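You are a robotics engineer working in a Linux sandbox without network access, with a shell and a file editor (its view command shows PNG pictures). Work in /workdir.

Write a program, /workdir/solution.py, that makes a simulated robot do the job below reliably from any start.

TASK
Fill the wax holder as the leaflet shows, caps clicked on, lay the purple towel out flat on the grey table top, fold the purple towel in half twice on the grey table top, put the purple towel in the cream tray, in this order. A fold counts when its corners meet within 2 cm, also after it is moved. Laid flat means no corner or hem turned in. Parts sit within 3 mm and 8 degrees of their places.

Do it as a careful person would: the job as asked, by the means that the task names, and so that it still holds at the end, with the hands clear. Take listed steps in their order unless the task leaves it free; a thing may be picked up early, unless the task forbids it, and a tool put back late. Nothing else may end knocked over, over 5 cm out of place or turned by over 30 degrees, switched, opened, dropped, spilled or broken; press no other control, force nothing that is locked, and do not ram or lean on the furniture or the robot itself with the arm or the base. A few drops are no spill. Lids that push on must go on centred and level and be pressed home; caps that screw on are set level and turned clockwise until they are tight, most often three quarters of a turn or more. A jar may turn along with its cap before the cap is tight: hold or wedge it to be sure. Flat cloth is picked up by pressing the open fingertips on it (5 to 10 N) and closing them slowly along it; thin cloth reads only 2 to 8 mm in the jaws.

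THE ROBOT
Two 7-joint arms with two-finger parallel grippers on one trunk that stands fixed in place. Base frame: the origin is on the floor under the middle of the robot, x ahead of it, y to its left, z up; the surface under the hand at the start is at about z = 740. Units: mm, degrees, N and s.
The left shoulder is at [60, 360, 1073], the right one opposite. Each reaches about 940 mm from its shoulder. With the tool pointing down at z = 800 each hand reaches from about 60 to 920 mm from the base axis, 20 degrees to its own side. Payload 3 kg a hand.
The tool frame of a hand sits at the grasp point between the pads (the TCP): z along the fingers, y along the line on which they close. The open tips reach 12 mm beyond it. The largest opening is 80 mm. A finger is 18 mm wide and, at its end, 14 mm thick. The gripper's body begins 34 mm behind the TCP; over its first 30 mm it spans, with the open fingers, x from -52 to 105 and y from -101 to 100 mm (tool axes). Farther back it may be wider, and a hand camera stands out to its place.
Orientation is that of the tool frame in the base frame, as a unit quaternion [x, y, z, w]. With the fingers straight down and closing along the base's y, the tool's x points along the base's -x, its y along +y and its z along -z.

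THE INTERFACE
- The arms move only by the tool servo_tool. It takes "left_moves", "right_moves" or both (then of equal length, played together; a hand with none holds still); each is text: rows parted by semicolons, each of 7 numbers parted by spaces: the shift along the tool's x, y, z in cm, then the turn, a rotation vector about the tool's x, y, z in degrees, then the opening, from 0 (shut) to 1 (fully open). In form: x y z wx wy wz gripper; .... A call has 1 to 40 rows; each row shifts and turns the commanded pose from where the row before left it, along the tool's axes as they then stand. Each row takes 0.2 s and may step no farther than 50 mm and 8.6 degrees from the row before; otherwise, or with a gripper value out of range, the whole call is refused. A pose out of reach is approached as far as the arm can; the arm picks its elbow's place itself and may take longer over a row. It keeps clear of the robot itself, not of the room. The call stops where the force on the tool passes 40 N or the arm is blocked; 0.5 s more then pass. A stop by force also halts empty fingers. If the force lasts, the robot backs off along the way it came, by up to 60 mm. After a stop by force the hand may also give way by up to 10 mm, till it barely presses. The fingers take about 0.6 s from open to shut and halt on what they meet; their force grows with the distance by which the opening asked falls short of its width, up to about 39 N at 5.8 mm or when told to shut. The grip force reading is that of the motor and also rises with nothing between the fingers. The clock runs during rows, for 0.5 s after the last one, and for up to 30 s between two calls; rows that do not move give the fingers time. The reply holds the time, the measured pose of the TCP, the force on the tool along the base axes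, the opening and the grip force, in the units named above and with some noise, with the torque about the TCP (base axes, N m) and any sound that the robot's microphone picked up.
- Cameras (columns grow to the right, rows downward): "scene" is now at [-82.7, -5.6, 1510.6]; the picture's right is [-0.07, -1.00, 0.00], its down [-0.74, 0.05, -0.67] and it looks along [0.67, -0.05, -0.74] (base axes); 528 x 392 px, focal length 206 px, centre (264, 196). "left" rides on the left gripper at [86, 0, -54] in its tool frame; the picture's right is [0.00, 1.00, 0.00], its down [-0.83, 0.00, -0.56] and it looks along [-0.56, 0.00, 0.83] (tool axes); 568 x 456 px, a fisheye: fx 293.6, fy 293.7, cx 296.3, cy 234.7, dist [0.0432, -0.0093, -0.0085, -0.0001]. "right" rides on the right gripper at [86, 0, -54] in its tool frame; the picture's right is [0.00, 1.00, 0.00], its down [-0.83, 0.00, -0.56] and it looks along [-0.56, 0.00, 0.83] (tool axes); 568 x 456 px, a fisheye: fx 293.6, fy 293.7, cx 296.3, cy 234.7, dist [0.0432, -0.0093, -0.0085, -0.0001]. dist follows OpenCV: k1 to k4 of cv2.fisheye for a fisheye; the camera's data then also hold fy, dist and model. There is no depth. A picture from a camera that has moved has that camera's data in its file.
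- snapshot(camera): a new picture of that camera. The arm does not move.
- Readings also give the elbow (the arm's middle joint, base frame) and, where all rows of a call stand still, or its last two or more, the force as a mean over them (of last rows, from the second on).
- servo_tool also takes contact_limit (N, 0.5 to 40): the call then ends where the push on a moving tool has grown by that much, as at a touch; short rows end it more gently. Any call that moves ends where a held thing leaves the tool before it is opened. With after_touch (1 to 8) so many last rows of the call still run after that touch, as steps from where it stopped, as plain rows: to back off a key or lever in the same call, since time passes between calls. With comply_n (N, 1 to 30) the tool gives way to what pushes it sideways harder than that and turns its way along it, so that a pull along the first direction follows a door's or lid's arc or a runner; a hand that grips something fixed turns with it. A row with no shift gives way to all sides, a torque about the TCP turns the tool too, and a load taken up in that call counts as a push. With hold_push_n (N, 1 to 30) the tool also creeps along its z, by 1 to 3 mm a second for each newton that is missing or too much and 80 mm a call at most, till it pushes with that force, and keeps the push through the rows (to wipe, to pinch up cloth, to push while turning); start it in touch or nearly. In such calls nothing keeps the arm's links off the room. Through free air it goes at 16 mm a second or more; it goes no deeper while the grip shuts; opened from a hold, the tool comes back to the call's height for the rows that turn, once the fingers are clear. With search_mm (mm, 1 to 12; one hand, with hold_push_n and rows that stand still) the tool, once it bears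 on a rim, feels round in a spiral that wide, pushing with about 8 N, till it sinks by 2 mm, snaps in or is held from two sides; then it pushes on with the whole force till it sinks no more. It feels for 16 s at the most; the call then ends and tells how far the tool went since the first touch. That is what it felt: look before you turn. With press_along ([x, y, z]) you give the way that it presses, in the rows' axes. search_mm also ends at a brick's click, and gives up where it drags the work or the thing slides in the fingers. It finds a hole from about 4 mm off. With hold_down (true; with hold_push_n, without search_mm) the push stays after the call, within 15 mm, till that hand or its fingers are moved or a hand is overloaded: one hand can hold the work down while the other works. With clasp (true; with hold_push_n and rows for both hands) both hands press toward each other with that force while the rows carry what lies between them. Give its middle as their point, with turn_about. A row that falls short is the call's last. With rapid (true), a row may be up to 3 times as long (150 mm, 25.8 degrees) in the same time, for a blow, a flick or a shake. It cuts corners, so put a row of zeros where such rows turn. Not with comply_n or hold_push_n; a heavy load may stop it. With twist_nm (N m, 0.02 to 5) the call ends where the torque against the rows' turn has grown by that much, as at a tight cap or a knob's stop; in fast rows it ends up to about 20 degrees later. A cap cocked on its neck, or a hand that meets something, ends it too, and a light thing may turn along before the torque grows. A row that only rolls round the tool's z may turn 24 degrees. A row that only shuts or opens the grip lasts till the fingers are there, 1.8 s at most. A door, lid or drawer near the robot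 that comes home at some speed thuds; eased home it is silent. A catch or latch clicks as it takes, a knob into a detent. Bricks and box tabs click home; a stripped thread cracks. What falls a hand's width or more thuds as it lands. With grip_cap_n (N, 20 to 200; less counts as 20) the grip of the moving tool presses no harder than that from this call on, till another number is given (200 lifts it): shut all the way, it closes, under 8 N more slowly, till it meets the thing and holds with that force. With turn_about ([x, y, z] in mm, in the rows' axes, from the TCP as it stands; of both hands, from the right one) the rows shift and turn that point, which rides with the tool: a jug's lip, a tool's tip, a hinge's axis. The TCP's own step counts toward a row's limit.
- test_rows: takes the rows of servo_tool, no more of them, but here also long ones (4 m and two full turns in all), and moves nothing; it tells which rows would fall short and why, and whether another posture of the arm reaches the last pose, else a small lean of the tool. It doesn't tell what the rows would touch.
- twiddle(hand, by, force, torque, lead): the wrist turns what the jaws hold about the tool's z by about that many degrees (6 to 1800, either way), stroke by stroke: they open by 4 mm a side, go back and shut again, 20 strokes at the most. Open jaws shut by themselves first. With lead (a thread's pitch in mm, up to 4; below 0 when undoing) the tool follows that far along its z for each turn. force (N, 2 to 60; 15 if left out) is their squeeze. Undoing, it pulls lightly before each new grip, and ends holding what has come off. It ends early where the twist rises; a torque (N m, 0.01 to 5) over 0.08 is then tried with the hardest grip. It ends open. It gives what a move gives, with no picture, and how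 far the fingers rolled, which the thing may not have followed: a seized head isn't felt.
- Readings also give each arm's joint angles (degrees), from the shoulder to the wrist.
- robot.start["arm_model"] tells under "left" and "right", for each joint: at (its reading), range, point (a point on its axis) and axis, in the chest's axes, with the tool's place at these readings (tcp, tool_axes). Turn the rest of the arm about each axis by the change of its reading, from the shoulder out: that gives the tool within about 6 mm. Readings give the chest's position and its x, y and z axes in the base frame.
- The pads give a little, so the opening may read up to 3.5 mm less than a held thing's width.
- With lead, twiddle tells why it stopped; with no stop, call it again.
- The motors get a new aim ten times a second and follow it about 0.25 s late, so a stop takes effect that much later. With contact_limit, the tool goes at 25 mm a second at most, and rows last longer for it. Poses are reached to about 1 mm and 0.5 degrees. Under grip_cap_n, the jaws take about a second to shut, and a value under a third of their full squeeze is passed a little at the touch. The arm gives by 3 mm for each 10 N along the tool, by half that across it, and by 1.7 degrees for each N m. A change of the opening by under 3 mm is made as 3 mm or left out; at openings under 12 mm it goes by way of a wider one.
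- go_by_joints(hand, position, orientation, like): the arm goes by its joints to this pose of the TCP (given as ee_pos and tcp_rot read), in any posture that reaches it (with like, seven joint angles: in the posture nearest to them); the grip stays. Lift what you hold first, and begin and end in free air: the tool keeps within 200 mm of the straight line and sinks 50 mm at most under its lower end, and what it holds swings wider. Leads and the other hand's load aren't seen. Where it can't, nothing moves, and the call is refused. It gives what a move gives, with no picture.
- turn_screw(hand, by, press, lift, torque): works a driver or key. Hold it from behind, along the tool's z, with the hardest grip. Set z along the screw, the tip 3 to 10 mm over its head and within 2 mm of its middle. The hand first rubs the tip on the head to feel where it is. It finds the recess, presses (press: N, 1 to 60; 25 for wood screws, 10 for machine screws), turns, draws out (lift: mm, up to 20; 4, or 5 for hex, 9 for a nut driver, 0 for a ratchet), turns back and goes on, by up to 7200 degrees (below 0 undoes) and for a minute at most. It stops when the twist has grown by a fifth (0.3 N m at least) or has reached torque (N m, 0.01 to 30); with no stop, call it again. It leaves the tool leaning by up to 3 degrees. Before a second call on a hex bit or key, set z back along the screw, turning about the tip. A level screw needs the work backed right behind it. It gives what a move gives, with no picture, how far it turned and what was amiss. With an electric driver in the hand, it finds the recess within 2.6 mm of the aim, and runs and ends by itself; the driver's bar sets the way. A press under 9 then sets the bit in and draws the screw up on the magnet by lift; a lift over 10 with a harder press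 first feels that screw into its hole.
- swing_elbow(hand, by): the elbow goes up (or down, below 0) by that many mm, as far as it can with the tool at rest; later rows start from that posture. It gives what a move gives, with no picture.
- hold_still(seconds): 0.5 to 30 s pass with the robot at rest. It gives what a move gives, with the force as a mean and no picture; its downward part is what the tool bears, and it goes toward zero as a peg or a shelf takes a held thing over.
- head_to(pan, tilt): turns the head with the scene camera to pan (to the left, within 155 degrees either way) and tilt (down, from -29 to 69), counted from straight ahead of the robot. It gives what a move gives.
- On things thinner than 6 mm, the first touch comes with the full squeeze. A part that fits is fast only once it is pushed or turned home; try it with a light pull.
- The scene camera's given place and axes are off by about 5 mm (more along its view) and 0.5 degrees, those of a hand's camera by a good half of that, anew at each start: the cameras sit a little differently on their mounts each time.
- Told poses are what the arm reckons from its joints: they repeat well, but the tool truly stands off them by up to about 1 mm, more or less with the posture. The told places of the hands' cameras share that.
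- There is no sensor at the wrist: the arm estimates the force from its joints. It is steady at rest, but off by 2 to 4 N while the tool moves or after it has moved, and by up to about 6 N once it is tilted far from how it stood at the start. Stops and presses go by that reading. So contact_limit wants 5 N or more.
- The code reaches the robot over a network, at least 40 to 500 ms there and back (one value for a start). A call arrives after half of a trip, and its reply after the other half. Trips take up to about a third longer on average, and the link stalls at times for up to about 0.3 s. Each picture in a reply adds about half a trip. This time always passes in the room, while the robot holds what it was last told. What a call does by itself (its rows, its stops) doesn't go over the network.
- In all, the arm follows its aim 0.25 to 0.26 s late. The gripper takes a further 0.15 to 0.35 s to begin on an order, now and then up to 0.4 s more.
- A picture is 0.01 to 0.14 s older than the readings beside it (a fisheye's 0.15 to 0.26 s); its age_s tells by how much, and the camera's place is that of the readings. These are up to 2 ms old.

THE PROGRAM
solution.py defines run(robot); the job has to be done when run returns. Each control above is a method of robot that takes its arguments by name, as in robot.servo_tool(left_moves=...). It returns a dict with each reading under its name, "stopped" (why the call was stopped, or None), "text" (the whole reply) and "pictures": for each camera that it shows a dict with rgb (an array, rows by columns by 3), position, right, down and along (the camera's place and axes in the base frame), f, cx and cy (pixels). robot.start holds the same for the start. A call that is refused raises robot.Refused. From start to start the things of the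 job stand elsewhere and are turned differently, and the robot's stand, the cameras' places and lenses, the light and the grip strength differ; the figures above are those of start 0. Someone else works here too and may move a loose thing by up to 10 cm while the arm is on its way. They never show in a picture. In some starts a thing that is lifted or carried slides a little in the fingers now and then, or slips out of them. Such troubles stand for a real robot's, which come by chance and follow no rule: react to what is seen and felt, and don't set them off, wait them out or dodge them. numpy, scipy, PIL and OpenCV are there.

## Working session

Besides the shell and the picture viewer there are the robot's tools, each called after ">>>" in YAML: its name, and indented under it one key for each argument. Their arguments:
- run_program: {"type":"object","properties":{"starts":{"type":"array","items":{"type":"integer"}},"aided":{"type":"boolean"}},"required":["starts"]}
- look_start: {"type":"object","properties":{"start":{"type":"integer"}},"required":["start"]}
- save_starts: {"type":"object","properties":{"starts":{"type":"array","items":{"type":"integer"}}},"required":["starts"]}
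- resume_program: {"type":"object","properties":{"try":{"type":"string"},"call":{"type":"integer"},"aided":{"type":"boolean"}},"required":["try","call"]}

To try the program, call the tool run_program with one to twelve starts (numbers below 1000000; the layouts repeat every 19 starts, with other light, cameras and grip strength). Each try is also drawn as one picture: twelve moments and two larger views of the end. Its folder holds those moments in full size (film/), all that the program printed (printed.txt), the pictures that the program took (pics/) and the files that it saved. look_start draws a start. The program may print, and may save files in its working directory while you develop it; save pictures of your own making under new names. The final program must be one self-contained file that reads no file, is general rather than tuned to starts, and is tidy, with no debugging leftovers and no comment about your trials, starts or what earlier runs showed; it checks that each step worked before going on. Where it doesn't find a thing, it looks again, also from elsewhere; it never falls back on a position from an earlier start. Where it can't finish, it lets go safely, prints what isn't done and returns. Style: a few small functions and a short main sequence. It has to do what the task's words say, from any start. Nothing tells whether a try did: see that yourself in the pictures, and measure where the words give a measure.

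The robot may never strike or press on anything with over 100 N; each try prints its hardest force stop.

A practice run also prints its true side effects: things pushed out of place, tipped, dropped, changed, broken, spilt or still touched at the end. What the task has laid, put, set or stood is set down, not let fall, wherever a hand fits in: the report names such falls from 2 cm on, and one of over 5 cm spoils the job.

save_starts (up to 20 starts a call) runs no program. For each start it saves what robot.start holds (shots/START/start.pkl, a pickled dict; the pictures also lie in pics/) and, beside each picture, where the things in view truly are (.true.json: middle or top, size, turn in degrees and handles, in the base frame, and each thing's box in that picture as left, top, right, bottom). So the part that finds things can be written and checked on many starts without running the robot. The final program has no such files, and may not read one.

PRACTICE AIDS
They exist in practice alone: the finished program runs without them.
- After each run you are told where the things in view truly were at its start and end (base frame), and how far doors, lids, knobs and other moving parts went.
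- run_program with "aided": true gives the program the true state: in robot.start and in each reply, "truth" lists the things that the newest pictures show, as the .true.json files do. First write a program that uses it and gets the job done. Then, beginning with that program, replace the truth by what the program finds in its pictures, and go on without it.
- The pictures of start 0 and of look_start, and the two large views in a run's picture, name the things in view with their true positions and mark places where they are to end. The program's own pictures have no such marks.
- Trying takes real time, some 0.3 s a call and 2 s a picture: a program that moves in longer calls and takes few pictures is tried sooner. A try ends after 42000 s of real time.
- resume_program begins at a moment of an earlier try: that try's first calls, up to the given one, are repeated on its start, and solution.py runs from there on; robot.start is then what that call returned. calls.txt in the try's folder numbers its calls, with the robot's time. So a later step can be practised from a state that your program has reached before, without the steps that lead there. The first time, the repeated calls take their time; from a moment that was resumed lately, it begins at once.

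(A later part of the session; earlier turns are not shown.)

>>> run_program:
  starts: [362,363,365,366,367,368,369,371,372,379]
  aided: true

```text
start 362: the program ran to its end; ended at 1888 s after 914 calls; force stops 1, the hardest at 40 N; side effects: none; picture: runs/112_start362/film.png
truly, at the start (base frame, mm): wooden holder middle [591.0, 407.0, 757.0], turned 95.0 degrees; yellow wax cartridge middle [832.0, 237.0, 800.0], turned -114.0 degrees; pink wax cartridge middle [695.0, 197.0, 800.0], turned -141.0 degrees; green oil bottle middle [686.0, 539.0, 788.0], turned -173.0 degrees; blue talc shaker middle [603.0, 151.0, 780.0], turned 142.0 degrees; cartridge cap middle [750.0, 394.0, 753.0], turned 105.0 degrees; cartridge cap middle [776.0, 322.0, 753.0], turned -27.0 degrees; talc cap middle [920.0, 232.0, 748.0], turned 107.0 degrees; purple towel middle [679.0, -7.0, 767.0], its own corners [[595.0, -49.0, 743.0], [712.0, -18.0, 744.0], [817.0, 75.0, 755.0], [561.0, 55.0, 745.0]], 28% lying open; grey table top top [860.0, 0.0, 740.0], turned -90.0 degrees; cream tray inside top [665.0, -335.0, 744.0], turned -90.0 degrees; cream tray middle [665.0, -335.0, 754.0], turned -90.0 degrees
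truly, at the end (base frame, mm): wooden holder middle [592.0, 407.0, 757.0], turned 95.0 degrees; yellow wax cartridge middle [564.0, 369.0, 806.0], turned -85.0 degrees; pink wax cartridge middle [557.0, 440.0, 806.0], turned -85.0 degrees; green oil bottle middle [621.0, 374.0, 794.0], turned 38.0 degrees; cartridge cap middle [557.0, 440.0, 859.0], turned 95.0 degrees; cartridge cap middle [564.0, 369.0, 859.0], turned -85.0 degrees; talc cap middle [615.0, 446.0, 825.0], turned -43.0 degrees; purple towel middle [698.0, -376.0, 758.0], its own corners [[790.0, -447.0, 757.0], [790.0, -447.0, 749.0], [794.0, -439.0, 747.0], [798.0, -432.0, 777.0]], 24% lying open; grey table top top [860.0, 0.0, 740.0], turned -90.0 degrees; cream tray inside top [665.0, -335.0, 744.0], turned -90.0 degrees; cream tray middle [665.0, -335.0, 754.0], turned -90.0 degrees
looking again: the part slipped out
== fill_holder ok call 275 t559
== lay_flat ok call 444 t921
F1 w[2.9, 4.6] | l L397 seen[-1,0] end[-30,-43] moved[-2,0] err[-10,-14] | r L381 seen[1,0] end[-41,18] moved[-4,1] err[-8,-10]
== spin ok call 483 t1004
looking again: the towel's far hem has moved
looking again: the towel's corner can't be taken
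== lay_flat ok call 789 t1604
F1 w[2.9, 3.2] | l L396 seen[0,2] end[-29,-41] moved[-1,1] err[-6,-14] | r L381 seen[0,-2] end[-42,15] moved[-2,0] err[-6,-11]
== spin ok call 830 t1697
F2 w[5.2, 8.4] pre far[11,-5] near[15,-7] | L258 seen[4,9] mid[6,-9] end[-34,-24] moved[-2,0] | ib,it,ot [[6,-9],[15,-12],[-6,0]] max 24
 turn_t ib,it,ot [[6,-8],[15,-12],[-6,-3]] max 23 z5,10,27 [-352,-109][-177,106]
 square ib,it,ot [[5,-9],[9,-13],[-10,-3]] max 21 z4,13,33 [-269,-113][-119,103]
 gather at call 878
 put_in ib,it,ot [[9,-2],[17,-4],[-3,7]] max 23 z4,8,24 [-67,-120][100,103]
 square ib,it,ot [[8,-2],[16,-4],[-4,1]] max 21 z4,8,23 [-61,-68][102,143]
 square ib,it,ot [[8,-4],[8,-4],[-7,4]] max 17 z2,10,30 [-36,-74][115,142]
done
END own [[790,-447,757],[790,-447,749],[794,-439,747],[798,-432,777]] gaps [0,9,9,17,17,8]

start 363: the program ran to its end; ended at 1866 s after 751 calls; force stops 0; side effects: none; picture: runs/112_start363/film.png
truly, at the start (base frame, mm): wooden holder middle [316.0, 310.0, 757.0], turned -102.0 degrees; yellow wax cartridge middle [580.0, 12.0, 800.0], turned -19.0 degrees; pink wax cartridge middle [520.0, 346.0, 800.0], turned 45.0 degrees; green oil bottle middle [302.0, 458.0, 788.0], turned 22.0 degrees; blue talc shaker middle [502.0, 137.0, 780.0], turned 127.0 degrees; cartridge cap middle [447.0, 420.0, 753.0], turned -33.0 degrees; cartridge cap middle [296.0, 116.0, 753.0], turned -75.0 degrees; talc cap middle [617.0, 130.0, 748.0], turned -87.0 degrees; purple towel middle [391.0, -99.0, 769.0], its own corners [[330.0, -164.0, 743.0], [423.0, -90.0, 743.0], [477.0, 33.0, 752.0], [260.0, -73.0, 750.0]], 26% lying open; grey table top top [560.0, -50.0, 740.0], turned -90.0 degrees; cream tray inside top [365.0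, -385.0, 744.0], turned -90.0 degrees; waxing leaflet middle [789.0, 75.0, 873.0], turned -94.0 degrees
truly, at the end (base frame, mm): wooden holder middle [316.0, 311.0, 757.0], turned -102.0 degrees; yellow wax cartridge middle [356.0, 339.0, 806.0], turned -102.0 degrees; pink wax cartridge middle [340.0, 268.0, 806.0], turned -101.0 degrees; green oil bottle middle [298.0, 353.0, 794.0], turned -8.0 degrees; blue talc shaker middle [283.0, 282.0, 786.0], turned 38.0 degrees; cartridge cap middle [340.0, 265.0, 866.0], turned -101.0 degrees; cartridge cap middle [356.0, 339.0, 859.0], turned 78.0 degrees; talc cap middle [283.0, 282.0, 825.0], turned -85.0 degrees; purple towel middle [391.0, -99.0, 769.0], its own corners [[330.0, -164.0, 743.0], [423.0, -90.0, 743.0], [477.0, 33.0, 752.0], [260.0, -73.0, 750.0]], 26% lying open; grey table top top [560.0, -50.0, 740.0], turned -90.0 degrees; cream tray inside top [365.0, -385.0, 744.0], turned -90.0 degrees; cream tray middle [365.0, -385.0, 754.0], turned -90.0 degrees
looking again: the talc shaker is not where it was
looking again: the cartridge cap does not sit right
looking again: the hand did not arrive
looking again: the hand did not arrive
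looking again: the hand did not arrive
looking again: the hand did not arrive
looking again: the hand did not arrive
looking again: the hand did not arrive
looking again: the hand did not arrive
looking again: the hand did not arrive
looking again: the hand did not arrive
looking again: the hand did not arrive
looking again: the hand did not arrive
the cartridge cap is not in its place; not done: fill the wax holder; lay out and fold the towel and put it in the tray
END own [[330,-164,743],[423,-90,743],[477,33,752],[260,-73,750]] gaps [119,246,134,115,164,242]

start 365: the program ran to its end; ended at 1603 s after 845 calls; force stops 2, the hardest at 43 N; side effects: none; picture: runs/112_start365/film.png
truly, at the start (base frame, mm): wooden holder middle [592.0, 266.0, 757.0], turned 142.0 degrees; yellow wax cartridge middle [572.0, 105.0, 800.0], turned -87.0 degrees; pink wax cartridge middle [636.0, 99.0, 800.0], turned -173.0 degrees; green oil bottle middle [639.0, 435.0, 788.0], turned 152.0 degrees; blue talc shaker middle [881.0, 86.0, 780.0], turned -55.0 degrees; cartridge cap middle [744.0, 124.0, 753.0], turned 27.0 degrees; cartridge cap middle [737.0, 258.0, 753.0], turned -62.0 degrees; talc cap middle [808.0, 297.0, 748.0], turned 152.0 degrees; purple towel middle [643.0, -114.0, 770.0], its own corners [[589.0, -187.0, 743.0], [670.0, -99.0, 743.0], [703.0, 32.0, 756.0], [521.0, -140.0, 743.0]], 25% lying open; grey table top top [810.0, -100.0, 740.0], turned -90.0 degrees; cream tray inside top [615.0, -435.0, 744.0], turned -90.0 degrees; cream tray middle [615.0, -435.0, 754.0], turned -90.0 degrees
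truly, at the end (base frame, mm): wooden holder middle [592.0, 266.0, 757.0], turned 142.0 degrees; yellow wax cartridge middle [602.0, 218.0, 806.0], turned 141.0 degrees; pink wax cartridge middle [544.0, 262.0, 806.0], turned 142.0 degrees; green oil bottle middle [637.0, 263.0, 794.0], turned 62.0 degrees; blue talc shaker middle [581.0, 308.0, 786.0], turned 169.0 degrees; cartridge cap middle [544.0, 262.0, 859.0], turned 142.0 degrees; cartridge cap middle [602.0, 218.0, 859.0], turned -39.0 degrees; talc cap middle [581.0, 308.0, 825.0], turned 120.0 degrees; purple towel middle [651.0, -474.0, 757.0], its own corners [[743.0, -548.0, 756.0], [747.0, -543.0, 754.0], [743.0, -540.0, 747.0], [747.0, -515.0, 774.0]], 25% lying open; grey table top top [810.0, -100.0, 740.0], turned -90.0 degrees; cream tray inside top [615.0, -436.0, 744.0], turned -90.0 degrees; cream tray middle [615.0, -436.0, 754.0], turned -90.0 degrees
SLID oil bottle [0.0,-0.0,2.5] [0.0,0.0,0.0]
looking again: the talc cap is not where it was
== fill_holder ok call 267 t490
== lay_flat ok call 356 t666
F1 w[3.1, 3.1] | l L386 seen[3,2] end[-32,-42] moved[-3,-1] err[-7,-13] | r L383 seen[5,0] end[-33,18] moved[1,1] err[-6,-10]
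== spin ok call 395 t741
F2 w[6.6, 7.8] pre far[10,-6] near[12,-10] | L256 seen[9,4] mid[9,-10] end[-27,-27] moved[-1,1] | ib,it,ot [[9,-10],[15,-16],[-1,-9]] max 22
looking again: the fold's corners don't meet
looking again: the towel slipped out
looking again: the towel's corner can't be taken
== lay_flat ok call 720 t1350
F1 w[4.7, 5.5] | l L380 seen[3,0] end[-39,-43] moved[-1,-2] err[1,-16] | r L381 seen[2,-1] end[-40,16] moved[-7,-2] err[6,-9]
== spin ok call 761 t1433
F2 w[6.2, 14.0] pre far[9,5] near[15,0] | L259 seen[8,6] mid[6,4] end[-27,-26] moved[0,0] | ib,it,ot [[7,5],[9,0],[-15,5]] max 25
 turn_t ib,it,ot [[8,4],[10,0],[-13,3]] max 23 z6,12,27 [-343,-104][-178,110]
 square ib,it,ot [[0,4],[0,-1],[-13,5]] max 14 z5,12,39 [-274,-119][-120,101]
 gather at call 809
 put_in ib,it,ot [[4,5],[9,1],[-19,10]] max 29 z8,11,24 [-59,-111][108,111]
 square ib,it,ot [[6,4],[10,0],[-22,4]] max 32 z8,11,26 [-52,-64][110,137]
 square ib,it,ot [[3,4],[8,0],[-25,4]] max 33 z7,9,27 [-39,-72][113,138]
done
END own [[743,-548,756],[747,-543,754],[743,-540,747],[747,-515,774]] gaps [6,8,5,33,28,25]

start 366: the program ran to its end; ended at 948 s after 462 calls; force stops 0; side effects: none; picture: runs/112_start366/film.png
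truly, at the start (base frame, mm): wooden holder middle [491.0, 291.0, 757.0], turned -64.0 degrees; yellow wax cartridge middle [608.0, 157.0, 800.0], turned -6.0 degrees; pink wax cartridge middle [742.0, 61.0, 800.0], turned -97.0 degrees; green oil bottle middle [549.0, 69.0, 788.0], turned 17.0 degrees; blue talc shaker middle [415.0, 141.0, 780.0], turned -137.0 degrees; cartridge cap middle [674.0, 78.0, 753.0], turned -85.0 degrees; cartridge cap middle [629.0, 361.0, 753.0], turned 85.0 degrees; talc cap middle [809.0, 328.0, 748.0], turned -159.0 degrees; purple towel middle [550.0, -185.0, 767.0], its own corners [[502.0, -264.0, 743.0], [585.0, -186.0, 743.0], [636.0, -62.0, 755.0], [418.0, -161.0, 745.0]], 26% lying open; grey table top top [710.0, -150.0, 740.0], turned -90.0 degrees; cream tray inside top [515.0, -485.0, 744.0], turned -90.0 degrees; cream tray middle [515.0, -485.0, 754.0], turned -90.0 degrees
truly, at the end (base frame, mm): wooden holder middle [492.0, 291.0, 757.0], turned -64.0 degrees; yellow wax cartridge middle [505.0, 338.0, 806.0], turned -63.0 degrees; pink wax cartridge middle [538.0, 272.0, 806.0], turned -64.0 degrees; green oil bottle middle [454.0, 311.0, 794.0], turned 115.0 degrees; blue talc shaker middle [486.0, 247.0, 786.0], turned -19.0 degrees; cartridge cap middle [538.0, 272.0, 859.0], turned -64.0 degrees; cartridge cap middle [505.0, 338.0, 859.0], turned 117.0 degrees; talc cap middle [486.0, 247.0, 825.0], turned -57.0 degrees; purple towel middle [550.0, -527.0, 757.0], its own corners [[647.0, -583.0, 747.0], [647.0, -590.0, 770.0], [643.0, -597.0, 751.0], [645.0, -593.0, 747.0]], 24% lying open; grey table top top [710.0, -150.0, 740.0], turned -90.0 degrees; cream tray inside top [515.0, -485.0, 744.0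], turned -90.0 degrees; cream tray middle [515.0, -485.0, 754.0], turned -90.0 degrees
looking again: the talc shaker is not where it was
== fill_holder ok call 236 t459
== lay_flat ok call 339 t680
F1 w[4.2, 4.2] | l L382 seen[1,3] end[-41,-41] moved[0,3] err[-2,-18] | r L381 seen[1,1] end[-41,17] moved[-5,3] err[-7,-17]
== spin ok call 378 t762
F2 w[7.0, 12.6] pre far[16,-7] near[18,-2] | L245 seen[16,5] mid[16,-6] end[-22,-25] moved[0,1] | ib,it,ot [[16,-3],[21,-6],[9,-5]] max 22
 turn_t ib,it,ot [[16,-3],[22,-6],[9,-6]] max 23 z2,5,31 [-346,-104][-181,106]
 square ib,it,ot [[9,-5],[13,-7],[5,-7]] max 15 z0,4,37 [-269,-115][-120,103]
 gather at call 426
 put_in ib,it,ot [[14,-2],[18,-2],[7,8]] max 18 z1,6,23 [-57,-112][99,104]
 square ib,it,ot [[14,-1],[18,-3],[9,0]] max 18 z1,4,23 [-60,-68][99,137]
 square ib,it,ot [[10,-2],[14,-4],[7,0]] max 15 z0,4,23 [-37,-77][113,139]
done
END own [[647,-583,747],[647,-590,770],[643,-597,751],[645,-593,747]] gaps [7,15,8,10,4,4]

start 367: the program ran to its end; ended at 1178 s after 597 calls; force stops 0; side effects: none; picture: runs/112_start367/film.png
truly, at the start (base frame, mm): wooden holder middle [366.0, 387.0, 757.0], turned -90.0 degrees; yellow wax cartridge middle [550.0, 377.0, 800.0], turned 96.0 degrees; pink wax cartridge middle [376.0, 239.0, 800.0], turned 179.0 degrees; green oil bottle middle [644.0, 166.0, 788.0], turned 165.0 degrees; blue talc shaker middle [367.0, 534.0, 780.0], turned 45.0 degrees; cartridge cap middle [543.0, 235.0, 753.0], turned -35.0 degrees; cartridge cap middle [698.0, 281.0, 753.0], turned 116.0 degrees; talc cap middle [543.0, 552.0, 748.0], turned 67.0 degrees; purple towel middle [467.0, 20.0, 770.0], its own corners [[388.0, -28.0, 743.0], [499.0, 10.0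, 744.0], [585.0, 123.0, 756.0], [338.0, 65.0, 746.0]], 26% lying open; grey table top top [660.0, 50.0, 740.0], turned -90.0 degrees; cream tray inside top [465.0, -285.0, 744.0], turned -90.0 degrees; waxing leaflet middle [859.0, 170.0, 873.0], turned -88.0 degrees
truly, at the end (base frame, mm): wooden holder middle [366.0, 388.0, 757.0], turned -90.0 degrees; yellow wax cartridge middle [398.0, 425.0, 806.0], turned 90.0 degrees; pink wax cartridge middle [399.0, 351.0, 806.0], turned 90.0 degrees; green oil bottle middle [339.0, 424.0, 794.0], turned -130.0 degrees; blue talc shaker middle [341.0, 353.0, 786.0], turned -109.0 degrees; cartridge cap middle [399.0, 351.0, 859.0], turned -90.0 degrees; cartridge cap middle [398.0, 425.0, 859.0], turned 90.0 degrees; talc cap middle [341.0, 353.0, 825.0], turned -75.0 degrees; purple towel middle [499.0, -332.0, 758.0], its own corners [[588.0, -385.0, 749.0], [597.0, -389.0, 783.0], [596.0, -397.0, 747.0], [597.0, -391.0, 747.0]], 24% lying open; grey table top top [660.0, 50.0, 740.0], turned -90.0 degrees; cream tray inside top [465.0, -285.0, 744.0], turned -90.0 degrees; cream tray middle [465.0, -285.0, 754.0], turned -90.0 degrees
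== fill_holder ok call 388 t742
== lay_flat ok call 474 t920
F1 w[4.2, 4.5] | l L378 seen[2,-1] end[-41,-44] moved[-7,0] err[1,-16] | r L379 seen[3,0] end[-39,17] moved[-7,1] err[-3,-15]
== spin ok call 513 t998
F2 w[6.9, 6.9] pre far[15,-2] near[17,2] | L259 seen[12,4] mid[13,-5] end[-20,-29] moved[0,0] | ib,it,ot [[13,-1],[25,-3],[3,-2]] max 25
 turn_t ib,it,ot [[13,-1],[24,-3],[3,-4]] max 24 z4,6,25 [-349,-105][-177,103]
 square ib,it,ot [[3,-3],[8,-7],[-3,-6]] max 11 z5,6,38 [-269,-120][-120,101]
 gather at call 561
 put_in ib,it,ot [[12,10],[22,9],[0,10]] max 24 z1,2,23 [-61,-108][106,105]
 square ib,it,ot [[12,9],[22,8],[0,9]] max 23 z1,3,23 [-55,-67][110,138]
 square ib,it,ot [[6,9],[12,8],[4,9]] max 14 z0,0,36 [-32,-74][115,140]
done
END own [[588,-385,749],[597,-389,783],[596,-397,747],[597,-391,747]] gaps [10,14,8,11,2,6]

start 368: the program ran to its end; ended at 921 s after 442 calls; force stops 0; side effects: none; picture: runs/112_start368/film.png
truly, at the start (base frame, mm): wooden holder middle [638.0, 473.0, 757.0], turned -166.0 degrees; yellow wax cartridge middle [511.0, 270.0, 800.0], turned -77.0 degrees; pink wax cartridge middle [659.0, 192.0, 800.0], turned -125.0 degrees; green oil bottle middle [852.0, 309.0, 788.0], turned -42.0 degrees; blue talc shaker middle [593.0, 312.0, 780.0], turned 118.0 degrees; cartridge cap middle [702.0, 127.0, 753.0], turned -168.0 degrees; cartridge cap middle [799.0, 241.0, 753.0], turned -105.0 degrees; talc cap middle [775.0, 166.0, 748.0], turned 130.0 degrees; purple towel middle [713.0, -76.0, 768.0], its own corners [[629.0, -115.0, 743.0], [746.0, -85.0, 743.0], [847.0, 23.0, 748.0], [601.0, -16.0, 745.0]], 27% lying open; grey table top top [860.0, -50.0, 740.0], turned -90.0 degrees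; cream tray inside top [665.0, -385.0, 744.0], turned -90.0 degrees; cream tray middle [665.0, -385.0, 754.0], turned -90.0 degrees
truly, at the end (base frame, mm): wooden holder middle [639.0, 473.0, 757.0], turned -167.0 degrees; yellow wax cartridge middle [682.0, 450.0, 806.0], turned 13.0 degrees; pink wax cartridge middle [612.0, 432.0, 806.0], turned 14.0 degrees; green oil bottle middle [668.0, 506.0, 794.0], turned -105.0 degrees; blue talc shaker middle [599.0, 489.0, 786.0], turned 1.0 degrees; cartridge cap middle [612.0, 432.0, 859.0], turned 14.0 degrees; cartridge cap middle [682.0, 450.0, 859.0], turned 13.0 degrees; talc cap middle [599.0, 489.0, 825.0], turned -168.0 degrees; purple towel middle [701.0, -427.0, 758.0], its own corners [[790.0, -493.0, 747.0], [798.0, -488.0, 775.0], [795.0, -497.0, 756.0], [793.0, -494.0, 752.0]], 24% lying open; grey table top top [860.0, -50.0, 740.0], turned -90.0 degrees; cream tray inside top [665.0, -385.0, 744.0], turned -90.0 degrees; cream tray middle [665.0, -385.0, 754.0], turned -90.0 degrees
looking again: the talc shaker is not in the jaws
== fill_holder ok call 271 t551
== lay_flat ok call 319 t650
F1 w[4.2, 4.5] | l L379 seen[3,1] end[-39,-42] moved[-6,0] err[1,-13] | r L378 seen[0,-2] end[-44,17] moved[-3,0] err[-10,-12]
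== spin ok call 358 t733
F2 w[7.5, 8.1] pre far[14,-9] near[14,1] | L250 seen[8,5] mid[11,-11] end[-33,-26] moved[1,-1] | ib,it,ot [[11,-7],[17,-6],[4,-3]] max 17
 turn_t ib,it,ot [[11,-7],[16,-5],[4,-3]] max 17 z4,9,20 [-345,-104][-178,104]
 square ib,it,ot [[8,-7],[8,-7],[2,-4]] max 11 z3,9,31 [-267,-114][-120,103]
 gather at call 406
 put_in ib,it,ot [[4,1],[11,4],[-5,9]] max 17 z5,9,19 [-59,-107][98,104]
 square ib,it,ot [[4,2],[11,5],[-4,5]] max 15 z5,9,17 [-59,-66][97,136]
 square ib,it,ot [[1,3],[4,5],[-5,8]] max 9 z5,9,28 [-33,-73][114,137]
done
END own [[790,-493,747],[798,-488,775],[795,-497,756],[793,-494,752]] gaps [9,6,9,3,8,4]

start 369: the program ran to its end; ended at 1762 s after 808 calls; force stops 0; side effects: none; picture: runs/112_start369/film.png
truly, at the start (base frame, mm): wooden holder middle [625.0, 268.0, 757.0], turned 163.0 degrees; yellow wax cartridge middle [762.0, 199.0, 800.0], turned 17.0 degrees; pink wax cartridge middle [770.0, 124.0, 800.0], turned 64.0 degrees; green oil bottle middle [787.0, 475.0, 788.0], turned -71.0 degrees; blue talc shaker middle [633.0, 405.0, 780.0], turned 47.0 degrees; cartridge cap middle [747.0, 306.0, 753.0], turned 80.0 degrees; cartridge cap middle [918.0, 272.0, 753.0], turned 3.0 degrees; talc cap middle [586.0, 77.0, 748.0], turned 122.0 degrees; purple towel middle [681.0, -72.0, 769.0], its own corners [[637.0, -151.0, 743.0], [716.0, -71.0, 743.0], [747.0, 61.0, 754.0], [556.0, -68.0, 744.0]], 25% lying open; grey table top top [860.0, -50.0, 740.0], turned -90.0 degrees; cream tray inside top [665.0, -385.0, 744.0], turned -90.0 degrees; cream tray middle [665.0, -385.0, 754.0], turned -90.0 degrees
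truly, at the end (base frame, mm): wooden holder middle [625.0, 268.0, 757.0], turned 163.0 degrees; yellow wax cartridge middle [651.0, 228.0, 806.0], turned -17.0 degrees; pink wax cartridge middle [582.0, 249.0, 806.0], turned 163.0 degrees; green oil bottle middle [666.0, 283.0, 794.0], turned -136.0 degrees; blue talc shaker middle [600.0, 304.0, 786.0], turned 9.0 degrees; cartridge cap middle [582.0, 249.0, 859.0], turned 163.0 degrees; cartridge cap middle [651.0, 228.0, 859.0], turned 163.0 degrees; talc cap middle [600.0, 304.0, 825.0], turned 92.0 degrees; purple towel middle [695.0, -428.0, 757.0], its own corners [[786.0, -497.0, 752.0], [787.0, -492.0, 748.0], [780.0, -497.0, 747.0], [797.0, -490.0, 771.0]], 24% lying open; grey table top top [860.0, -50.0, 740.0], turned -90.0 degrees; cream tray inside top [665.0, -385.0, 744.0], turned -90.0 degrees; cream tray middle [665.0, -385.0, 754.0], turned -90.0 degrees
== fill_holder ok call 233 t473
== lay_flat ok call 351 t738
F1 w[4.3, 4.3] | l L379 seen[2,1] end[-41,-43] moved[3,0] err[24,-25] | r L379 seen[2,1] end[-42,18] moved[-6,1] err[-11,-14]
looking again: the fold's corners don't meet
looking again: the towel's corner can't be taken
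== lay_flat ok call 685 t1478
F1 w[4.3, 6.2] | l L378 seen[3,0] end[-42,-44] moved[-6,0] err[1,-17] | r L380 seen[0,0] end[-45,18] moved[-4,1] err[-9,-12]
== spin ok call 724 t1569
F2 w[6.2, 13.2] pre far[13,-10] near[17,-1] | L258 seen[4,5] mid[4,-9] end[-35,-26] moved[0,0] | ib,it,ot [[5,-8],[10,-2],[-8,-2]] max 18
 turn_t ib,it,ot [[5,-9],[11,-3],[-7,-3]] max 18 z5,9,22 [-349,-108][-178,106]
 square ib,it,ot [[4,-9],[6,-3],[-6,-1]] max 13 z5,9,25 [-267,-113][-120,103]
 gather at call 772
 put_in ib,it,ot [[-4,8],[6,7],[-13,19]] max 23 z2,5,16 [-62,-104][101,108]
 square ib,it,ot [[-4,9],[6,8],[-12,17]] max 21 z2,5,15 [-61,-69][101,138]
 square ib,it,ot [[-5,7],[0,6],[-7,17]] max 18 z1,5,24 [-35,-77][113,136]
done
END own [[786,-497,752],[787,-492,748],[780,-497,747],[797,-490,771]] gaps [5,6,9,13,10,18]

start 371: the program ran to its end; ended at 1080 s after 504 calls; force stops 1, the hardest at 45 N; side effects: none; picture: runs/112_start371/film.png
truly, at the start (base frame, mm): wooden holder middle [466.0, 228.0, 757.0], turned -91.0 degrees; yellow wax cartridge middle [664.0, 169.0, 800.0], turned 115.0 degrees; pink wax cartridge middle [787.0, -27.0, 800.0], turned 60.0 degrees; green oil bottle middle [708.0, 306.0, 788.0], turned 12.0 degrees; blue talc shaker middle [788.0, 180.0, 780.0], turned 107.0 degrees; cartridge cap middle [775.0, 341.0, 753.0], turned 7.0 degrees; cartridge cap middle [634.0, 371.0, 753.0], turned -155.0 degrees; talc cap middle [796.0, 106.0, 748.0], turned 49.0 degrees; purple towel middle [630.0, -112.0, 767.0], its own corners [[560.0, -167.0, 743.0], [664.0, -111.0, 743.0], [730.0, 3.0, 754.0], [501.0, -79.0, 743.0]], 25% lying open; grey table top top [760.0, -100.0, 740.0], turned -90.0 degrees; cream tray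 inside top [565.0, -435.0, 744.0], turned -90.0 degrees; cream tray middle [565.0, -435.0, 754.0], turned -90.0 degrees
truly, at the end (base frame, mm): wooden holder middle [466.0, 228.0, 757.0], turned -91.0 degrees; yellow wax cartridge middle [499.0, 263.0, 806.0], turned 90.0 degrees; pink wax cartridge middle [499.0, 191.0, 806.0], turned -90.0 degrees; green oil bottle middle [442.0, 264.0, 794.0], turned 59.0 degrees; blue talc shaker middle [441.0, 192.0, 786.0], turned 122.0 degrees; cartridge cap middle [499.0, 263.0, 859.0], turned -90.0 degrees; cartridge cap middle [499.0, 191.0, 859.0], turned -91.0 degrees; talc cap middle [441.0, 192.0, 825.0], turned 78.0 degrees; purple towel middle [598.0, -473.0, 758.0], its own corners [[695.0, -538.0, 753.0], [689.0, -547.0, 760.0], [684.0, -536.0, 767.0], [697.0, -535.0, 747.0]], 24% lying open; grey table top top [760.0, -100.0, 740.0], turned -90.0 degrees; cream tray inside top [565.0, -435.0, 744.0], turned -90.0 degrees; cream tray middle [565.0, -435.0, 754.0], turned -90.0 degrees
SLID yellow cartridge [0.0,0.0,2.3] [0.0,0.0,0.0]
== fill_holder ok call 227 t461
== lay_flat ok call 365 t768
F1 w[3.2, 2.8] | l L391 seen[3,-1] end[-27,-44] moved[-5,-1] err[-1,-18] | r L396 seen[7,1] end[-18,18] moved[-2,0] err[-4,-3]
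== spin ok call 404 t853
F2 w[5.6, 9.6] pre far[4,-3] near[17,-2] | L254 seen[-1,4] mid[-1,-2] end[-47,-28] moved[0,1] | ib,it,ot [[-1,-1],[13,-11],[-8,-7]] max 21
 turn_t ib,it,ot [[0,-2],[14,-10],[-7,-8]] max 21 z6,15,22 [-349,-108][-177,103]
 square ib,it,ot [[-1,-2],[8,-13],[-7,-7]] max 16 z6,15,23 [-271,-118][-121,101]
 gather at call 468
 put_in ib,it,ot [[1,-10],[17,-15],[1,-21]] max 23 z6,14,19 [-64,-102][99,114]
 square ib,it,ot [[2,-1],[17,-6],[0,-11]] max 18 z6,13,19 [-60,-71][100,140]
 square ib,it,ot [[3,-2],[12,-8],[1,-13]] max 14 z6,13,20 [-39,-78][113,139]
done
END own [[695,-538,753],[689,-547,760],[684,-536,767],[697,-535,747]] gaps [11,11,12,4,14,13]

start 372: the program ran to its end; ended at 1589 s after 744 calls; force stops 0; side effects: none; picture: runs/112_start372/film.png
truly, at the start (base frame, mm): wooden holder middle [577.0, 380.0, 757.0], turned 74.0 degrees; yellow wax cartridge middle [858.0, 294.0, 800.0], turned -14.0 degrees; pink wax cartridge middle [631.0, 234.0, 800.0], turned 77.0 degrees; green oil bottle middle [624.0, 553.0, 788.0], turned 77.0 degrees; blue talc shaker middle [530.0, 542.0, 780.0], turned -76.0 degrees; cartridge cap middle [865.0, 204.0, 753.0], turned 161.0 degrees; cartridge cap middle [693.0, 381.0, 753.0], turned 106.0 degrees; talc cap middle [780.0, 394.0, 748.0], turned -166.0 degrees; purple towel middle [600.0, 13.0, 767.0], its own corners [[545.0, -63.0, 743.0], [637.0, 16.0, 742.0], [686.0, 141.0, 756.0], [466.0, 31.0, 745.0]], 27% lying open; grey table top top [810.0, 50.0, 740.0], turned -90.0 degrees; cream tray inside top [615.0, -285.0, 744.0], turned -90.0 degrees; cream tray middle [615.0, -285.0, 754.0], turned -90.0 degrees
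truly, at the end (base frame, mm): wooden holder middle [577.0, 380.0, 757.0], turned 74.0 degrees; yellow wax cartridge middle [538.0, 355.0, 806.0], turned -106.0 degrees; pink wax cartridge middle [557.0, 424.0, 806.0], turned -106.0 degrees; green oil bottle middle [593.0, 339.0, 794.0], turned 22.0 degrees; blue talc shaker middle [613.0, 408.0, 786.0], turned 153.0 degrees; cartridge cap middle [557.0, 424.0, 859.0], turned -106.0 degrees; cartridge cap middle [538.0, 355.0, 859.0], turned 74.0 degrees; talc cap middle [613.0, 408.0, 825.0], turned 165.0 degrees; purple towel middle [649.0, -323.0, 757.0], its own corners [[747.0, -385.0, 747.0], [744.0, -379.0, 774.0], [743.0, -397.0, 760.0], [744.0, -397.0, 747.0]], 26% lying open; grey table top top [810.0, 50.0, 740.0], turned -90.0 degrees; cream tray inside top [615.0, -285.0, 744.0], turned -90.0 degrees; cream tray middle [615.0, -285.0, 754.0], turned -90.0 degrees
looking again: the part slipped out
looking again: the pink cartridge had to be moved
SLID pink cartridge [-2.5,0.1,1.1] [0.0,0.0,0.0]
looking again: the part slipped out
looking again: the cartridge cap had to be moved
looking again: the part slipped out
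== fill_holder ok call 540 t1165
== lay_flat ok call 621 t1332
F1 w[4.4, 4.6] | l L380 seen[1,1] end[-42,-42] moved[-2,0] err[2,-16] | r L380 seen[0,-1] end[-43,17] moved[-4,0] err[-10,-14]
== spin ok call 660 t1409
F2 w[11.1, 9.2] pre far[13,-10] near[16,0] | L256 seen[0,15] mid[9,-11] end[-46,-19] moved[0,1] | ib,it,ot [[9,-8],[0,-2],[-24,2]] max 35
 turn_t ib,it,ot [[10,-7],[3,-4],[-19,-1]] max 30 z6,13,25 [-341,-108][-177,102]
 square ib,it,ot [[4,-7],[3,-4],[-17,1]] max 22 z7,17,24 [-266,-117][-120,101]
 gather at call 708
 put_in ib,it,ot [[17,-7],[13,-8],[-6,-9]] max 23 z0,9,24 [-60,-105][99,105]
 square ib,it,ot [[18,-2],[14,-2],[-7,-1]] max 25 z0,9,24 [-55,-69][101,136]
 square ib,it,ot [[12,-3],[12,-4],[-6,-3]] max 18 z0,13,27 [-38,-77][112,136]
done
END own [[747,-385,747],[744,-379,774],[743,-397,760],[744,-397,747]] gaps [7,13,18,12,18,1]

start 379: the program ran to its end; ended at 625 s after 371 calls; force stops 0; side effects: none; picture: runs/112_start379/film.png
truly, at the start (base frame, mm): wooden holder middle [529.0, 262.0, 757.0], turned -86.0 degrees; yellow wax cartridge middle [725.0, 294.0, 800.0], turned 51.0 degrees; pink wax cartridge middle [637.0, 276.0, 800.0], turned 171.0 degrees; green oil bottle middle [719.0, 203.0, 788.0], turned -92.0 degrees; blue talc shaker middle [617.0, 386.0, 780.0], turned 29.0 degrees; cartridge cap middle [560.0, 499.0, 753.0], turned 79.0 degrees; cartridge cap middle [807.0, 379.0, 753.0], turned 153.0 degrees; talc cap middle [819.0, 246.0, 748.0], turned 23.0 degrees; purple towel middle [665.0, -8.0, 770.0], its own corners [[600.0, -74.0, 743.0], [696.0, -10.0, 743.0], [758.0, 114.0, 756.0], [535.0, 12.0, 747.0]], 26% lying open; grey table top top [810.0, 0.0, 740.0], turned -90.0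 degrees; cream tray inside top [615.0, -335.0, 744.0], turned -90.0 degrees; cream tray middle [615.0, -335.0, 754.0], turned -90.0 degrees
truly, at the end (base frame, mm): wooden holder middle [529.0, 261.0, 757.0], turned -86.0 degrees; yellow wax cartridge middle [559.0, 300.0, 806.0], turned 94.0 degrees; pink wax cartridge middle [565.0, 228.0, 806.0], turned 94.0 degrees; green oil bottle middle [501.0, 295.0, 794.0], turned -43.0 degrees; blue talc shaker middle [507.0, 224.0, 786.0], turned 126.0 degrees; cartridge cap middle [559.0, 300.0, 859.0], turned 94.0 degrees; cartridge cap middle [565.0, 228.0, 859.0], turned 94.0 degrees; talc cap middle [507.0, 224.0, 825.0], turned 27.0 degrees; purple towel middle [651.0, -375.0, 758.0], its own corners [[745.0, -442.0, 747.0], [747.0, -436.0, 767.0], [741.0, -447.0, 757.0], [744.0, -442.0, 753.0]], 24% lying open; grey table top top [810.0, 0.0, 740.0], turned -90.0 degrees; cream tray inside top [615.0, -335.0, 744.0], turned -90.0 degrees; cream tray middle [615.0, -335.0, 754.0], turned -90.0 degrees
== fill_holder ok call 200 t310
== lay_flat ok call 248 t394
F1 w[4.0, 4.4] | l L379 seen[1,-1] end[-43,-45] moved[-7,3] err[-4,-18] | r L380 seen[2,-1] end[-39,17] moved[-5,2] err[-5,-9]
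== spin ok call 287 t462
F2 w[7.6, 8.4] pre far[8,-6] near[17,-2] | L250 seen[9,2] mid[8,-7] end[-32,-29] moved[0,1] | ib,it,ot [[9,-4],[14,-9],[5,-6]] max 17
 turn_t ib,it,ot [[9,-3],[15,-9],[4,-6]] max 17 z8,12,25 [-346,-103][-174,105]
 square ib,it,ot [[9,-5],[9,-10],[3,-7]] max 13 z7,12,26 [-267,-113][-119,103]
 gather at call 335
 put_in ib,it,ot [[-2,-1],[7,-6],[-8,1]] max 17 z6,11,19 [-65,-104][102,119]
 square ib,it,ot [[-2,-1],[7,-5],[-8,0]] max 16 z6,11,19 [-66,-72][98,140]
 square ib,it,ot [[0,-1],[5,-4],[-6,2]] max 13 z6,10,20 [-36,-71][112,139]
done
END own [[745,-442,747],[747,-436,767],[741,-447,757],[744,-442,753]] gaps [6,6,13,1,7,6]
```

```bash
cd /workdir; grep -n "RAISED\|does not sit" runs/112_start363/log.txt | head -20; sed -n 175,492p src/e_holder.py
```

```text
161:   # pick_up RAISED Surprise('the talc shaker is not where it was')
493:   # press_cap_home RAISED Surprise('the cartridge cap does not sit right')
548:   # choose_grip RAISED Surprise('the hand did not arrive')
549:   # pick_up RAISED Surprise('the hand did not arrive')
606:   # choose_grip RAISED Surprise('the hand did not arrive')
607:   # pick_up RAISED Surprise('the hand did not arrive')
671:   # choose_grip RAISED Surprise('the hand did not arrive')
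672:   # pick_up RAISED Surprise('the hand did not arrive')
729:   # choose_grip RAISED Surprise('the hand did not arrive')
730:   # pick_up RAISED Surprise('the hand did not arrive')
787:   # choose_grip RAISED Surprise('the hand did not arrive')
788:   # pick_up RAISED Surprise('the hand did not arrive')
846:   # choose_grip RAISED Surprise('the hand did not arrive')
847:   # pick_up RAISED Surprise('the hand did not arrive')
904:   # choose_grip RAISED Surprise('the hand did not arrive')
905:   # pick_up RAISED Surprise('the hand did not arrive')
962:   # choose_grip RAISED Surprise('the hand did not arrive')
963:   # pick_up RAISED Surprise('the hand did not arrive')
1020:   # choose_grip RAISED Surprise('the hand did not arrive')
1021:   # pick_up RAISED Surprise('the hand did not arrive')
    """Find the table's edge, the towel, the leaflet and the holder; name what is missing."""
    if bench.corner is None:
        bench.corner = table_corner(views)
    bench.cloth = np.concatenate([
        np.insert(GRID[::3, ::3][evidence(views, "purple", height)[::3, ::3] > 0.6], 2, TABLE + height, axis=1)
        for height in LEVELS[:4]])
    leaflet = search(views, LEAFLET, bench.corner, count=5)
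    holder = search(views, bench.filled_holder(), bench.corner, last_seen=bench.holder)
    if leaflet.score > 0.25:
        bench.leaflet = leaflet.pose
    if holder.score > 0.35:
        bench.holder = holder.pose
    return "holder" if holder.score <= 0.35 else "leaflet" if bench.leaflet is None else None


def find_parts(bench, views):
    """Find the loose parts, the tall ones first; name one that is missing."""
    loose = [part for part in bench.parts if not part.placed and not (bench.hold and bench.hold.part is part)]
    for part in loose:
        part.pose = None
    for part in sorted(loose[::-1], key=lambda part: -part.kind.height):
        for kind, least in [(part.kind, 0.55 if part.kind.hollow else 0.4)] + [(CAP.rim, 0.62)] * (part.kind is CAP):
            found = search(views, kind, bench.corner, bench.things())
            if found.score > least:
                part.pose = found.pose
                break
    if loose and loose[0].pose is None and not bench.hold:
        loose[0].placed = on_its_seat(bench, loose[0], views)
    return next((part.kind.name for part in loose if part.pose is None and not part.placed), None)


def on_its_seat(bench, part, views):
    """Whether the views show the part where it belongs."""
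    seat, kind = bench.holder * part.seat, part.kind.in_shade
    found = fit(views, kind, seat, bench.things([part]), slack=[1, 1, 2, 1, 1, 1])
    off = (seat.inv() * found.pose).apply(kind.middle) - kind.middle
    return found.score > 0.3 and np.linalg.norm(off) < 4


# ---------------------------------------------------------------- the holder

def free_spots(bench, part, hand):
    """A few roomy places on the table within easy reach of the left hand and of the given one."""
    room = room_on_table(bench.corner, bench.things([part]))
    room = np.minimum(room, cKDTree(np.r_[bench.cloth[:, :2], [[0, 0]]]).query(GRID)[0])
    awkward = sum(abs(np.linalg.norm(GRID - SHOULDER[one][:2], axis=2) - 560).clip(130) for one in ("left", hand))
    worth = room.clip(max=120) + room / 100 - awkward / 3
    peaks = np.argwhere((worth == ndimage.maximum_filter(worth, 15)) & (room > 45))
    return [GRID[tuple(peak)] for peak in sorted(peaks, key=lambda peak: -worth[tuple(peak)])[:3]]


def best_hand(bench, part):
    """The hand that reaches a part's seat most easily, and at what cost."""
    options = []
    for hand, extra in (("left", 0), ("right", 45)):
        space, seat = bench.space([part, bench.base_of(part)], hand), bench.holder * part.seat
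        for grip in ways_to_hold(part.kind):
            if not grip.unfit and grip.cost + extra < min(options, default=[150])[0]:
                seatings = space.seatings(part.kind, grip.tool.inv(), grip.width, seat)
                options += [(grip.cost + cost + extra, hand) for cost, _ in seatings[:1]]
    return min(options, default=(np.inf, "left"))


def placings(bench, part, held, width, unfit, spots, detour):
    """Where the tool can leave a held part: on its seat or, dearer, on the table for a better grip."""
    seats = [] if unfit else bench.space([part, bench.base_of(part)]).seatings(
        part.kind, held, width, bench.holder * part.seat)
    tables = bench.space([part]).set_downs(part.kind, held, width, spots)
    return [(cost, tool, True) for cost, tool in seats[:3]] + [(cost + detour, tool, False) for cost, tool in tables[:2]]


def choose_grip(bench, part):
    """The easiest grip with which an arm can also go on to put the part down; one that was tried counts for less."""
    least, seater = best_hand(bench, part)
    if np.isinf(least):
        raise Failed("the place of the %s can't be reached" % part.kind.name)
    spots = free_spots(bench, part, seater)[:1 if part.pose.tilt() < 45 else 3]
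    for hand in sorted(SIDE, key=lambda hand: hand != seater):
        grips, plans = ranked(bench.space([part], hand).grips(part.kind, part.pose)), []
        if grips:
            bench.use(hand)
        for grip in grips:
            options = placings(bench, part, grip.tool.inv() * part.pose, grip.width, grip.unfit, spots, least + 110)
            repeats = sum(grip.tool.near(old, 25, 18) for old in part.tried)
            plans += [(grip.cost + cost + 80 * repeats, grip, tool) for cost, tool, _ in options if repeats < 3]
        for _, grip, tool in ranked(plans)[:40]:
            load = (grip.tool.inv() * part.pose).apply(part.kind.skin)
            if bench.rig.can(hand, bench.route_to(grip.tool) + bench.space([part]).route(grip.tool, tool, load)):
                part.tried.append(grip.tool)
                return grip
    shove(bench, part)
    raise Surprise("the %s had to be moved" % part.kind.name)


def touch(bench, tool):
    """Lower the shut fingertips on what stands below a pose."""
    bench.follow(bench.route_to(tool.raised(30), 0))
    bench.move([Way(*tool.raised(-4))], step=3, contact_limit=6)


def shoves(bench, part):
    """Ways to slide a low part under the fingertips to where it can be gripped, the best first."""
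    points, options = part.pose.apply(part.kind.skin), []
    top = at(part.pose.apply(part.kind.solids[0].corners.mean(0)), points[:, 2].max() + 12)
    room, axis = room_on_table(bench.corner, bench.things([part])), heading(part.pose.rot.apply(UP))
    rolls = part.kind.round and lying(part.pose)
    for hand, turn, by in product(SIDE, range(0, 360, 180 if rolls else 45), (40, 100, 160)):
        space, shifts = bench.space([part], hand), np.linspace(0, about("z", axis + turn).apply([by, 0, 0]), by // 30 + 1)
        if top[2] < TABLE + 60 and room_at(room, points + shifts[1:, None]).min() > 0:
            rots = [leaning(hand, top, facing(yaw), 45).rot for yaw in axis + np.arange(0, 360, 22.5)]
            for cost, rot in ranked((max(space.cost(Pose(top + shift, rot), 0) for shift in shifts), rot) for rot in rots)[:1]:
                grips = space.grips(part.kind, Pose(part.pose.pos + shifts[-1], part.pose.rot))
                cost += min([grip.cost for grip in grips] + [500]) - 2 * room_at(room, top + shifts)[-1].clip(max=110)
                options.append((cost, hand, Pose(top, rot), shifts[-1]))
    return ranked(options)


def shove(bench, part):
    for _, hand, tool, shift in shoves(bench, part)[:1]:
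        bench.use(hand)
        touch(bench, tool)
        bench.move([Way(bench.tool().pos + shift)], step=8, hold_push_n=5)
        return bench.rise()
    raise Failed("the %s can't be reached" % part.kind.name)


def find_open_end(bench, part):
    """Tell from close by which way round a fallen cap lies: its open end shows a rim and is darker inside."""
    options = []
    for pose in (part.pose, part.pose * Pose(2 * part.kind.middle, UPSIDE_DOWN)):
        mouth, score = -pose.rot.apply(UP), 0.25
        if mouth[2] > -0.5:
            eye = at(pose.pos + 110 * mouth, TABLE + 75)
            tools = [Pose(eye + about("z", yaw).apply([86, 0, 0]), facing(yaw, -20 * mouth[2]))
                     for yaw in heading(-mouth) + np.array([0, -45, 45])]
            hand, tool = min(product(SIDE, tools), key=lambda one: strain(*one) + 20 * (one[0] != bench.hand))
            bench.use(hand)
            view = bench.look_from(tool)
            score = fit([view], part.kind.rim, pose, bench.things([part]), slack=[1, 1, 0, 0, 0, 1], reaches=(4, 2)).score
            score += 0.1 * np.log(view.level / (1 + sample(view.soft, view.project([pose.pos])).max()))
        options.append((-score, pose))
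    part.pose = ranked(options)[0][1]


def held_pose(view, kind, pose):
    """A gripped part's pose in the tool frame, as the hand's camera sees it."""
    found = fit([view], kind.in_shade, view.tool * pose, slack=[0.5, 0.5, 0.5, 0, 0, 0], reaches=(6, 3, 2))
    return view.tool.inv() * found.pose


def slide_of(view, kind, pose):
    """How far a gripped part has slid from a pose, down or along the fingers, in the tool frame."""
    start = view.tool * pose
    fits = [fit([view], kind.in_shade, frame * nudge([0, 0, by, 0, 0, 0]) * frame.inv() * start,
                slack=[0.1, 0.1, 1, 0, 0, 0], frame=frame, reaches=(4, 2))
            for frame in (Pose(start.pos, DOWN), view.tool) for by in range(0, 31, 3)]
    best = max(fits, key=lambda found: found.score)
    slide = view.tool.rot.inv().apply(best.pose.pos - start.pos)
    return slide * (best.score > fits[0].score + 0.1 or np.linalg.norm(fits[0].pose.pos - best.pose.pos) < 2)


def seen_close(bench, part):
    """The pose of the part below the hand, in whose shadow it may lie."""
    view, kind = bench.rig.look(bench.hand), part.kind
    for looks in (CAP.rim if kind is CAP and part.pose.tilt() > 135 else kind, kind.in_shade):
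        found = fit([view], looks, part.pose, bench.things([part]), [5, 5, 0, 0, 0, 5 * (lying(part.pose) or not kind.round)])
        if found.score > 0.3 and np.linalg.norm(found.pose.pos - part.pose.pos) < 8:
            return found.pose
    raise Surprise("the %s is not where it was" % kind.name)


def pick_up(bench, part):
    grip = choose_grip(bench, part)
    rig, hand, kind = bench.rig, bench.hand, part.kind
    top = part.pose.apply(kind.skin)[:, 2].max()
    bench.follow(bench.route_to(grip.tool.raised(top + 30 - grip.tool.pos[2]), grip.width + 14))
    seen = seen_close(bench, part)
    aim = seen * part.pose.inv() * grip.tool
    bench.follow([Way(at(aim.pos, rig.pos(hand)[2]), aim.rot), Way(aim.pos)], contact_limit=8)
    rig.stay([hand], 0)
    if abs(rig.width(hand) - grip.width) > 4:
        rig.stay([hand], grip.width + 14)
        raise Surprise("the %s is not in the jaws" % kind.name)
    view = rig.look(hand)
    off = aim.inv() * view.tool
    held = (aim * nudge(np.r_[off.pos, off.rot.as_rotvec(degrees=True)] * [1, 0, 1, 0, 1, 0])).inv() * seen
    bench.hold = Hold(hand, part, held, grip.width, grip.unfit, held_pose(view, kind, held))
    part.pose = None


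def note_sliding(bench, view):
    hold = bench.hold
    slide = slide_of(view, hold.part.kind, hold.first_seen)
    if np.linalg.norm(slide) > 2:
        shift = Pose(slide, Rotation.identity())
        bench.hold = hold._replace(pose=shift * hold.pose, first_seen=shift * hold.first_seen)


def let_go(bench, room):
    bench.rig.stay([bench.hand], bench.hold.width + room)
    bench.hold = None
    bench.rise()


def set_on_table(bench, tool):
    bench.follow(bench.route_to(tool.raised(25)))
    bench.move([Way(*tool.raised(-5))], step=3, contact_limit=6)
    let_go(bench, 20)


def seen_seat(bench, part, view):
    """Where the part is to go, from a close view of the holder and, for a cap, of the part below it."""
    found = fit([view], HOLDER, bench.holder, bench.in_view([HOLDER]), slack=[5, 5, 0, 0, 0, 3])
    if found.seen > 15:
        if found.score < 0.4 or np.linalg.norm(found.pose.pos - bench.holder.pos) > 10:
            raise Surprise("the holder is not where it was")
        bench.holder = found.pose
    base = bench.base_of(part)
    if not base:
        return bench.holder * part.seat
    below = fit([view], base.kind, bench.holder * base.seat, bench.in_view([base]),
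                slack=[0.3, 0.3, 0, 0, 0, 0.5], reaches=(4, 2))
    return below.pose * base.seat.inv() * part.seat


def aim_at(seat, hold, tool):
    """The pose of the tool, turned as little as may be, that puts the held part on the seat."""
    spin = heading((seat.inv() * tool * hold.pose).rot.apply([1, 0, 0]))
    return seat * standing(0, 0, spin if hold.part.kind.round else spin - wrap(spin, 180), 0) * hold.pose.inv()


def lower_in(bench, part, tool):
    """Lower the held part onto its seat, trying a little aside where it meets a rim."""
    rig, base = bench.rig, bench.base_of(part)
    rim = (base.seat.pos[2] + base.kind.height if base else HOLDER.height) - part.seat.pos[2]
    for aside in ((0, 0), (0, 0), (1.6, 0), (-1.6, 0), (0, 1.6), (0, -1.6), (3.2, 0), (-3.2, 0)):
        bench.follow([Way(*tool.raised(rim + 6))], step=15)
        tool = aim_at(seen_seat(bench, part, rig.look(bench.hand)), bench.hold, tool)
        aim = Pose(tool.pos + about("z", heading(tool.rot.apply([1, 0, 0]))).apply([*aside, 0]), tool.rot)
        bench.follow([Way(*aim.raised(rim + 4))])
        bench.move([Way(*aim.raised(-2))], step=3, contact_limit=9)
        if bench.tool().pos[2] < tool.pos[2] + (rim - 4 if base else 8):
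            return
        bench.move([Way(at(bench.tool().pos, tool.pos[2] + rim + 35))], step=10)
        note_sliding(bench, rig.look(bench.hand))
        tool = aim_at(bench.holder * part.seat, bench.hold, tool)
    bench.hold = bench.hold._replace(unfit=True)
    raise Surprise("the %s does not go in" % part.kind.name)


def press(bench, force):
    """Press straight down; tell whether a cap snapped home."""
    snapped = bench.rig.heard("snap")
    bench.rig.stay([bench.hand], rows=8, hold_push_n=force, press_along=bench.tool().rot.inv().apply(-UP).tolist())
    return snapped or bench.rig.heard("snap")


def put_down(bench):
    """Put the held part on its seat or, where this grip does not allow that, on the table."""
    hand, part, held, width, unfit, _ = bench.hold
    bench.use(hand)
    least, seater = best_hand(bench, part)
    options = ranked(placings(bench, part, held, width, unfit, free_spots(bench, part, seater), min(least, 150) + 110))
    tool, seated = next(((tool, seated) for _, tool, seated in options if bench.rig.can(hand, bench.route_to(tool))),
                        (None, False))
    if tool is None:
        raise Failed("there is no place for the %s" % part.kind.name)
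    bench.follow(bench.route_to(tool)[:-1])
    view = bench.rig.look(hand)
    note_sliding(bench, view)
    if not seated:
        set_on_table(bench, (tool * held * bench.hold.pose.inv()))
        return survey(bench)
    lower_in(bench, part, aim_at(seen_seat(bench, part, view), bench.hold, tool))
    part.snapped = part.snapped or press(bench, 26)
    let_go(bench, 8)
    part.placed = (not part.snapped or on_its_seat(bench, part, [bench.rig.look(hand)])
                   or on_its_seat(bench, part, holder_views(bench, 950)))
    if not part.placed:
        raise Surprise("the %s does not sit right" % part.kind.name)


def press_cap_home(bench, part):
    """Press a cap that was not heard to snap with the shut fingertips, and feel whether it is home."""
    bench.use(best_hand(bench, part)[1])
    tips, proud = Pose((part.kind.height + 12) * UP, facing()), np.inf
    for _, tool in bench.space([part, bench.base_of(part)]).seatings(part.kind, tips.inv(), 0, bench.holder * part.seat)[:1]:
        touch(bench, tool)
        press(bench, 30)
        proud = bench.tool().pos[2] - tool.pos[2]
        bench.rise()
    part.placed = part.snapped = abs(proud) < 2.5
    if not part.placed:
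        raise Surprise("the %s does not sit right" % part.kind.name)


def fill_holder(bench):
    for part in bench.parts:
        lost = False
        for attempt in range(12):
            try:
                if lost:
                    lost = survey(bench, thorough=True)
                if not part.placed:
                    if not bench.hold:
                        if part.kind.hollow and (attempt or lying(part.pose)):
                            find_open_end(bench, part)
                        pick_up(bench, part)
                    put_down(bench)
                if part.placed and not part.snapped:
                    press_cap_home(bench, part)
            except Surprise as surprise:
                print("looking again:", surprise)
                lost = True
            if part.placed and part.snapped:
                break
        else:
            raise Failed("the %s is not in its place" % part.kind.name)
```

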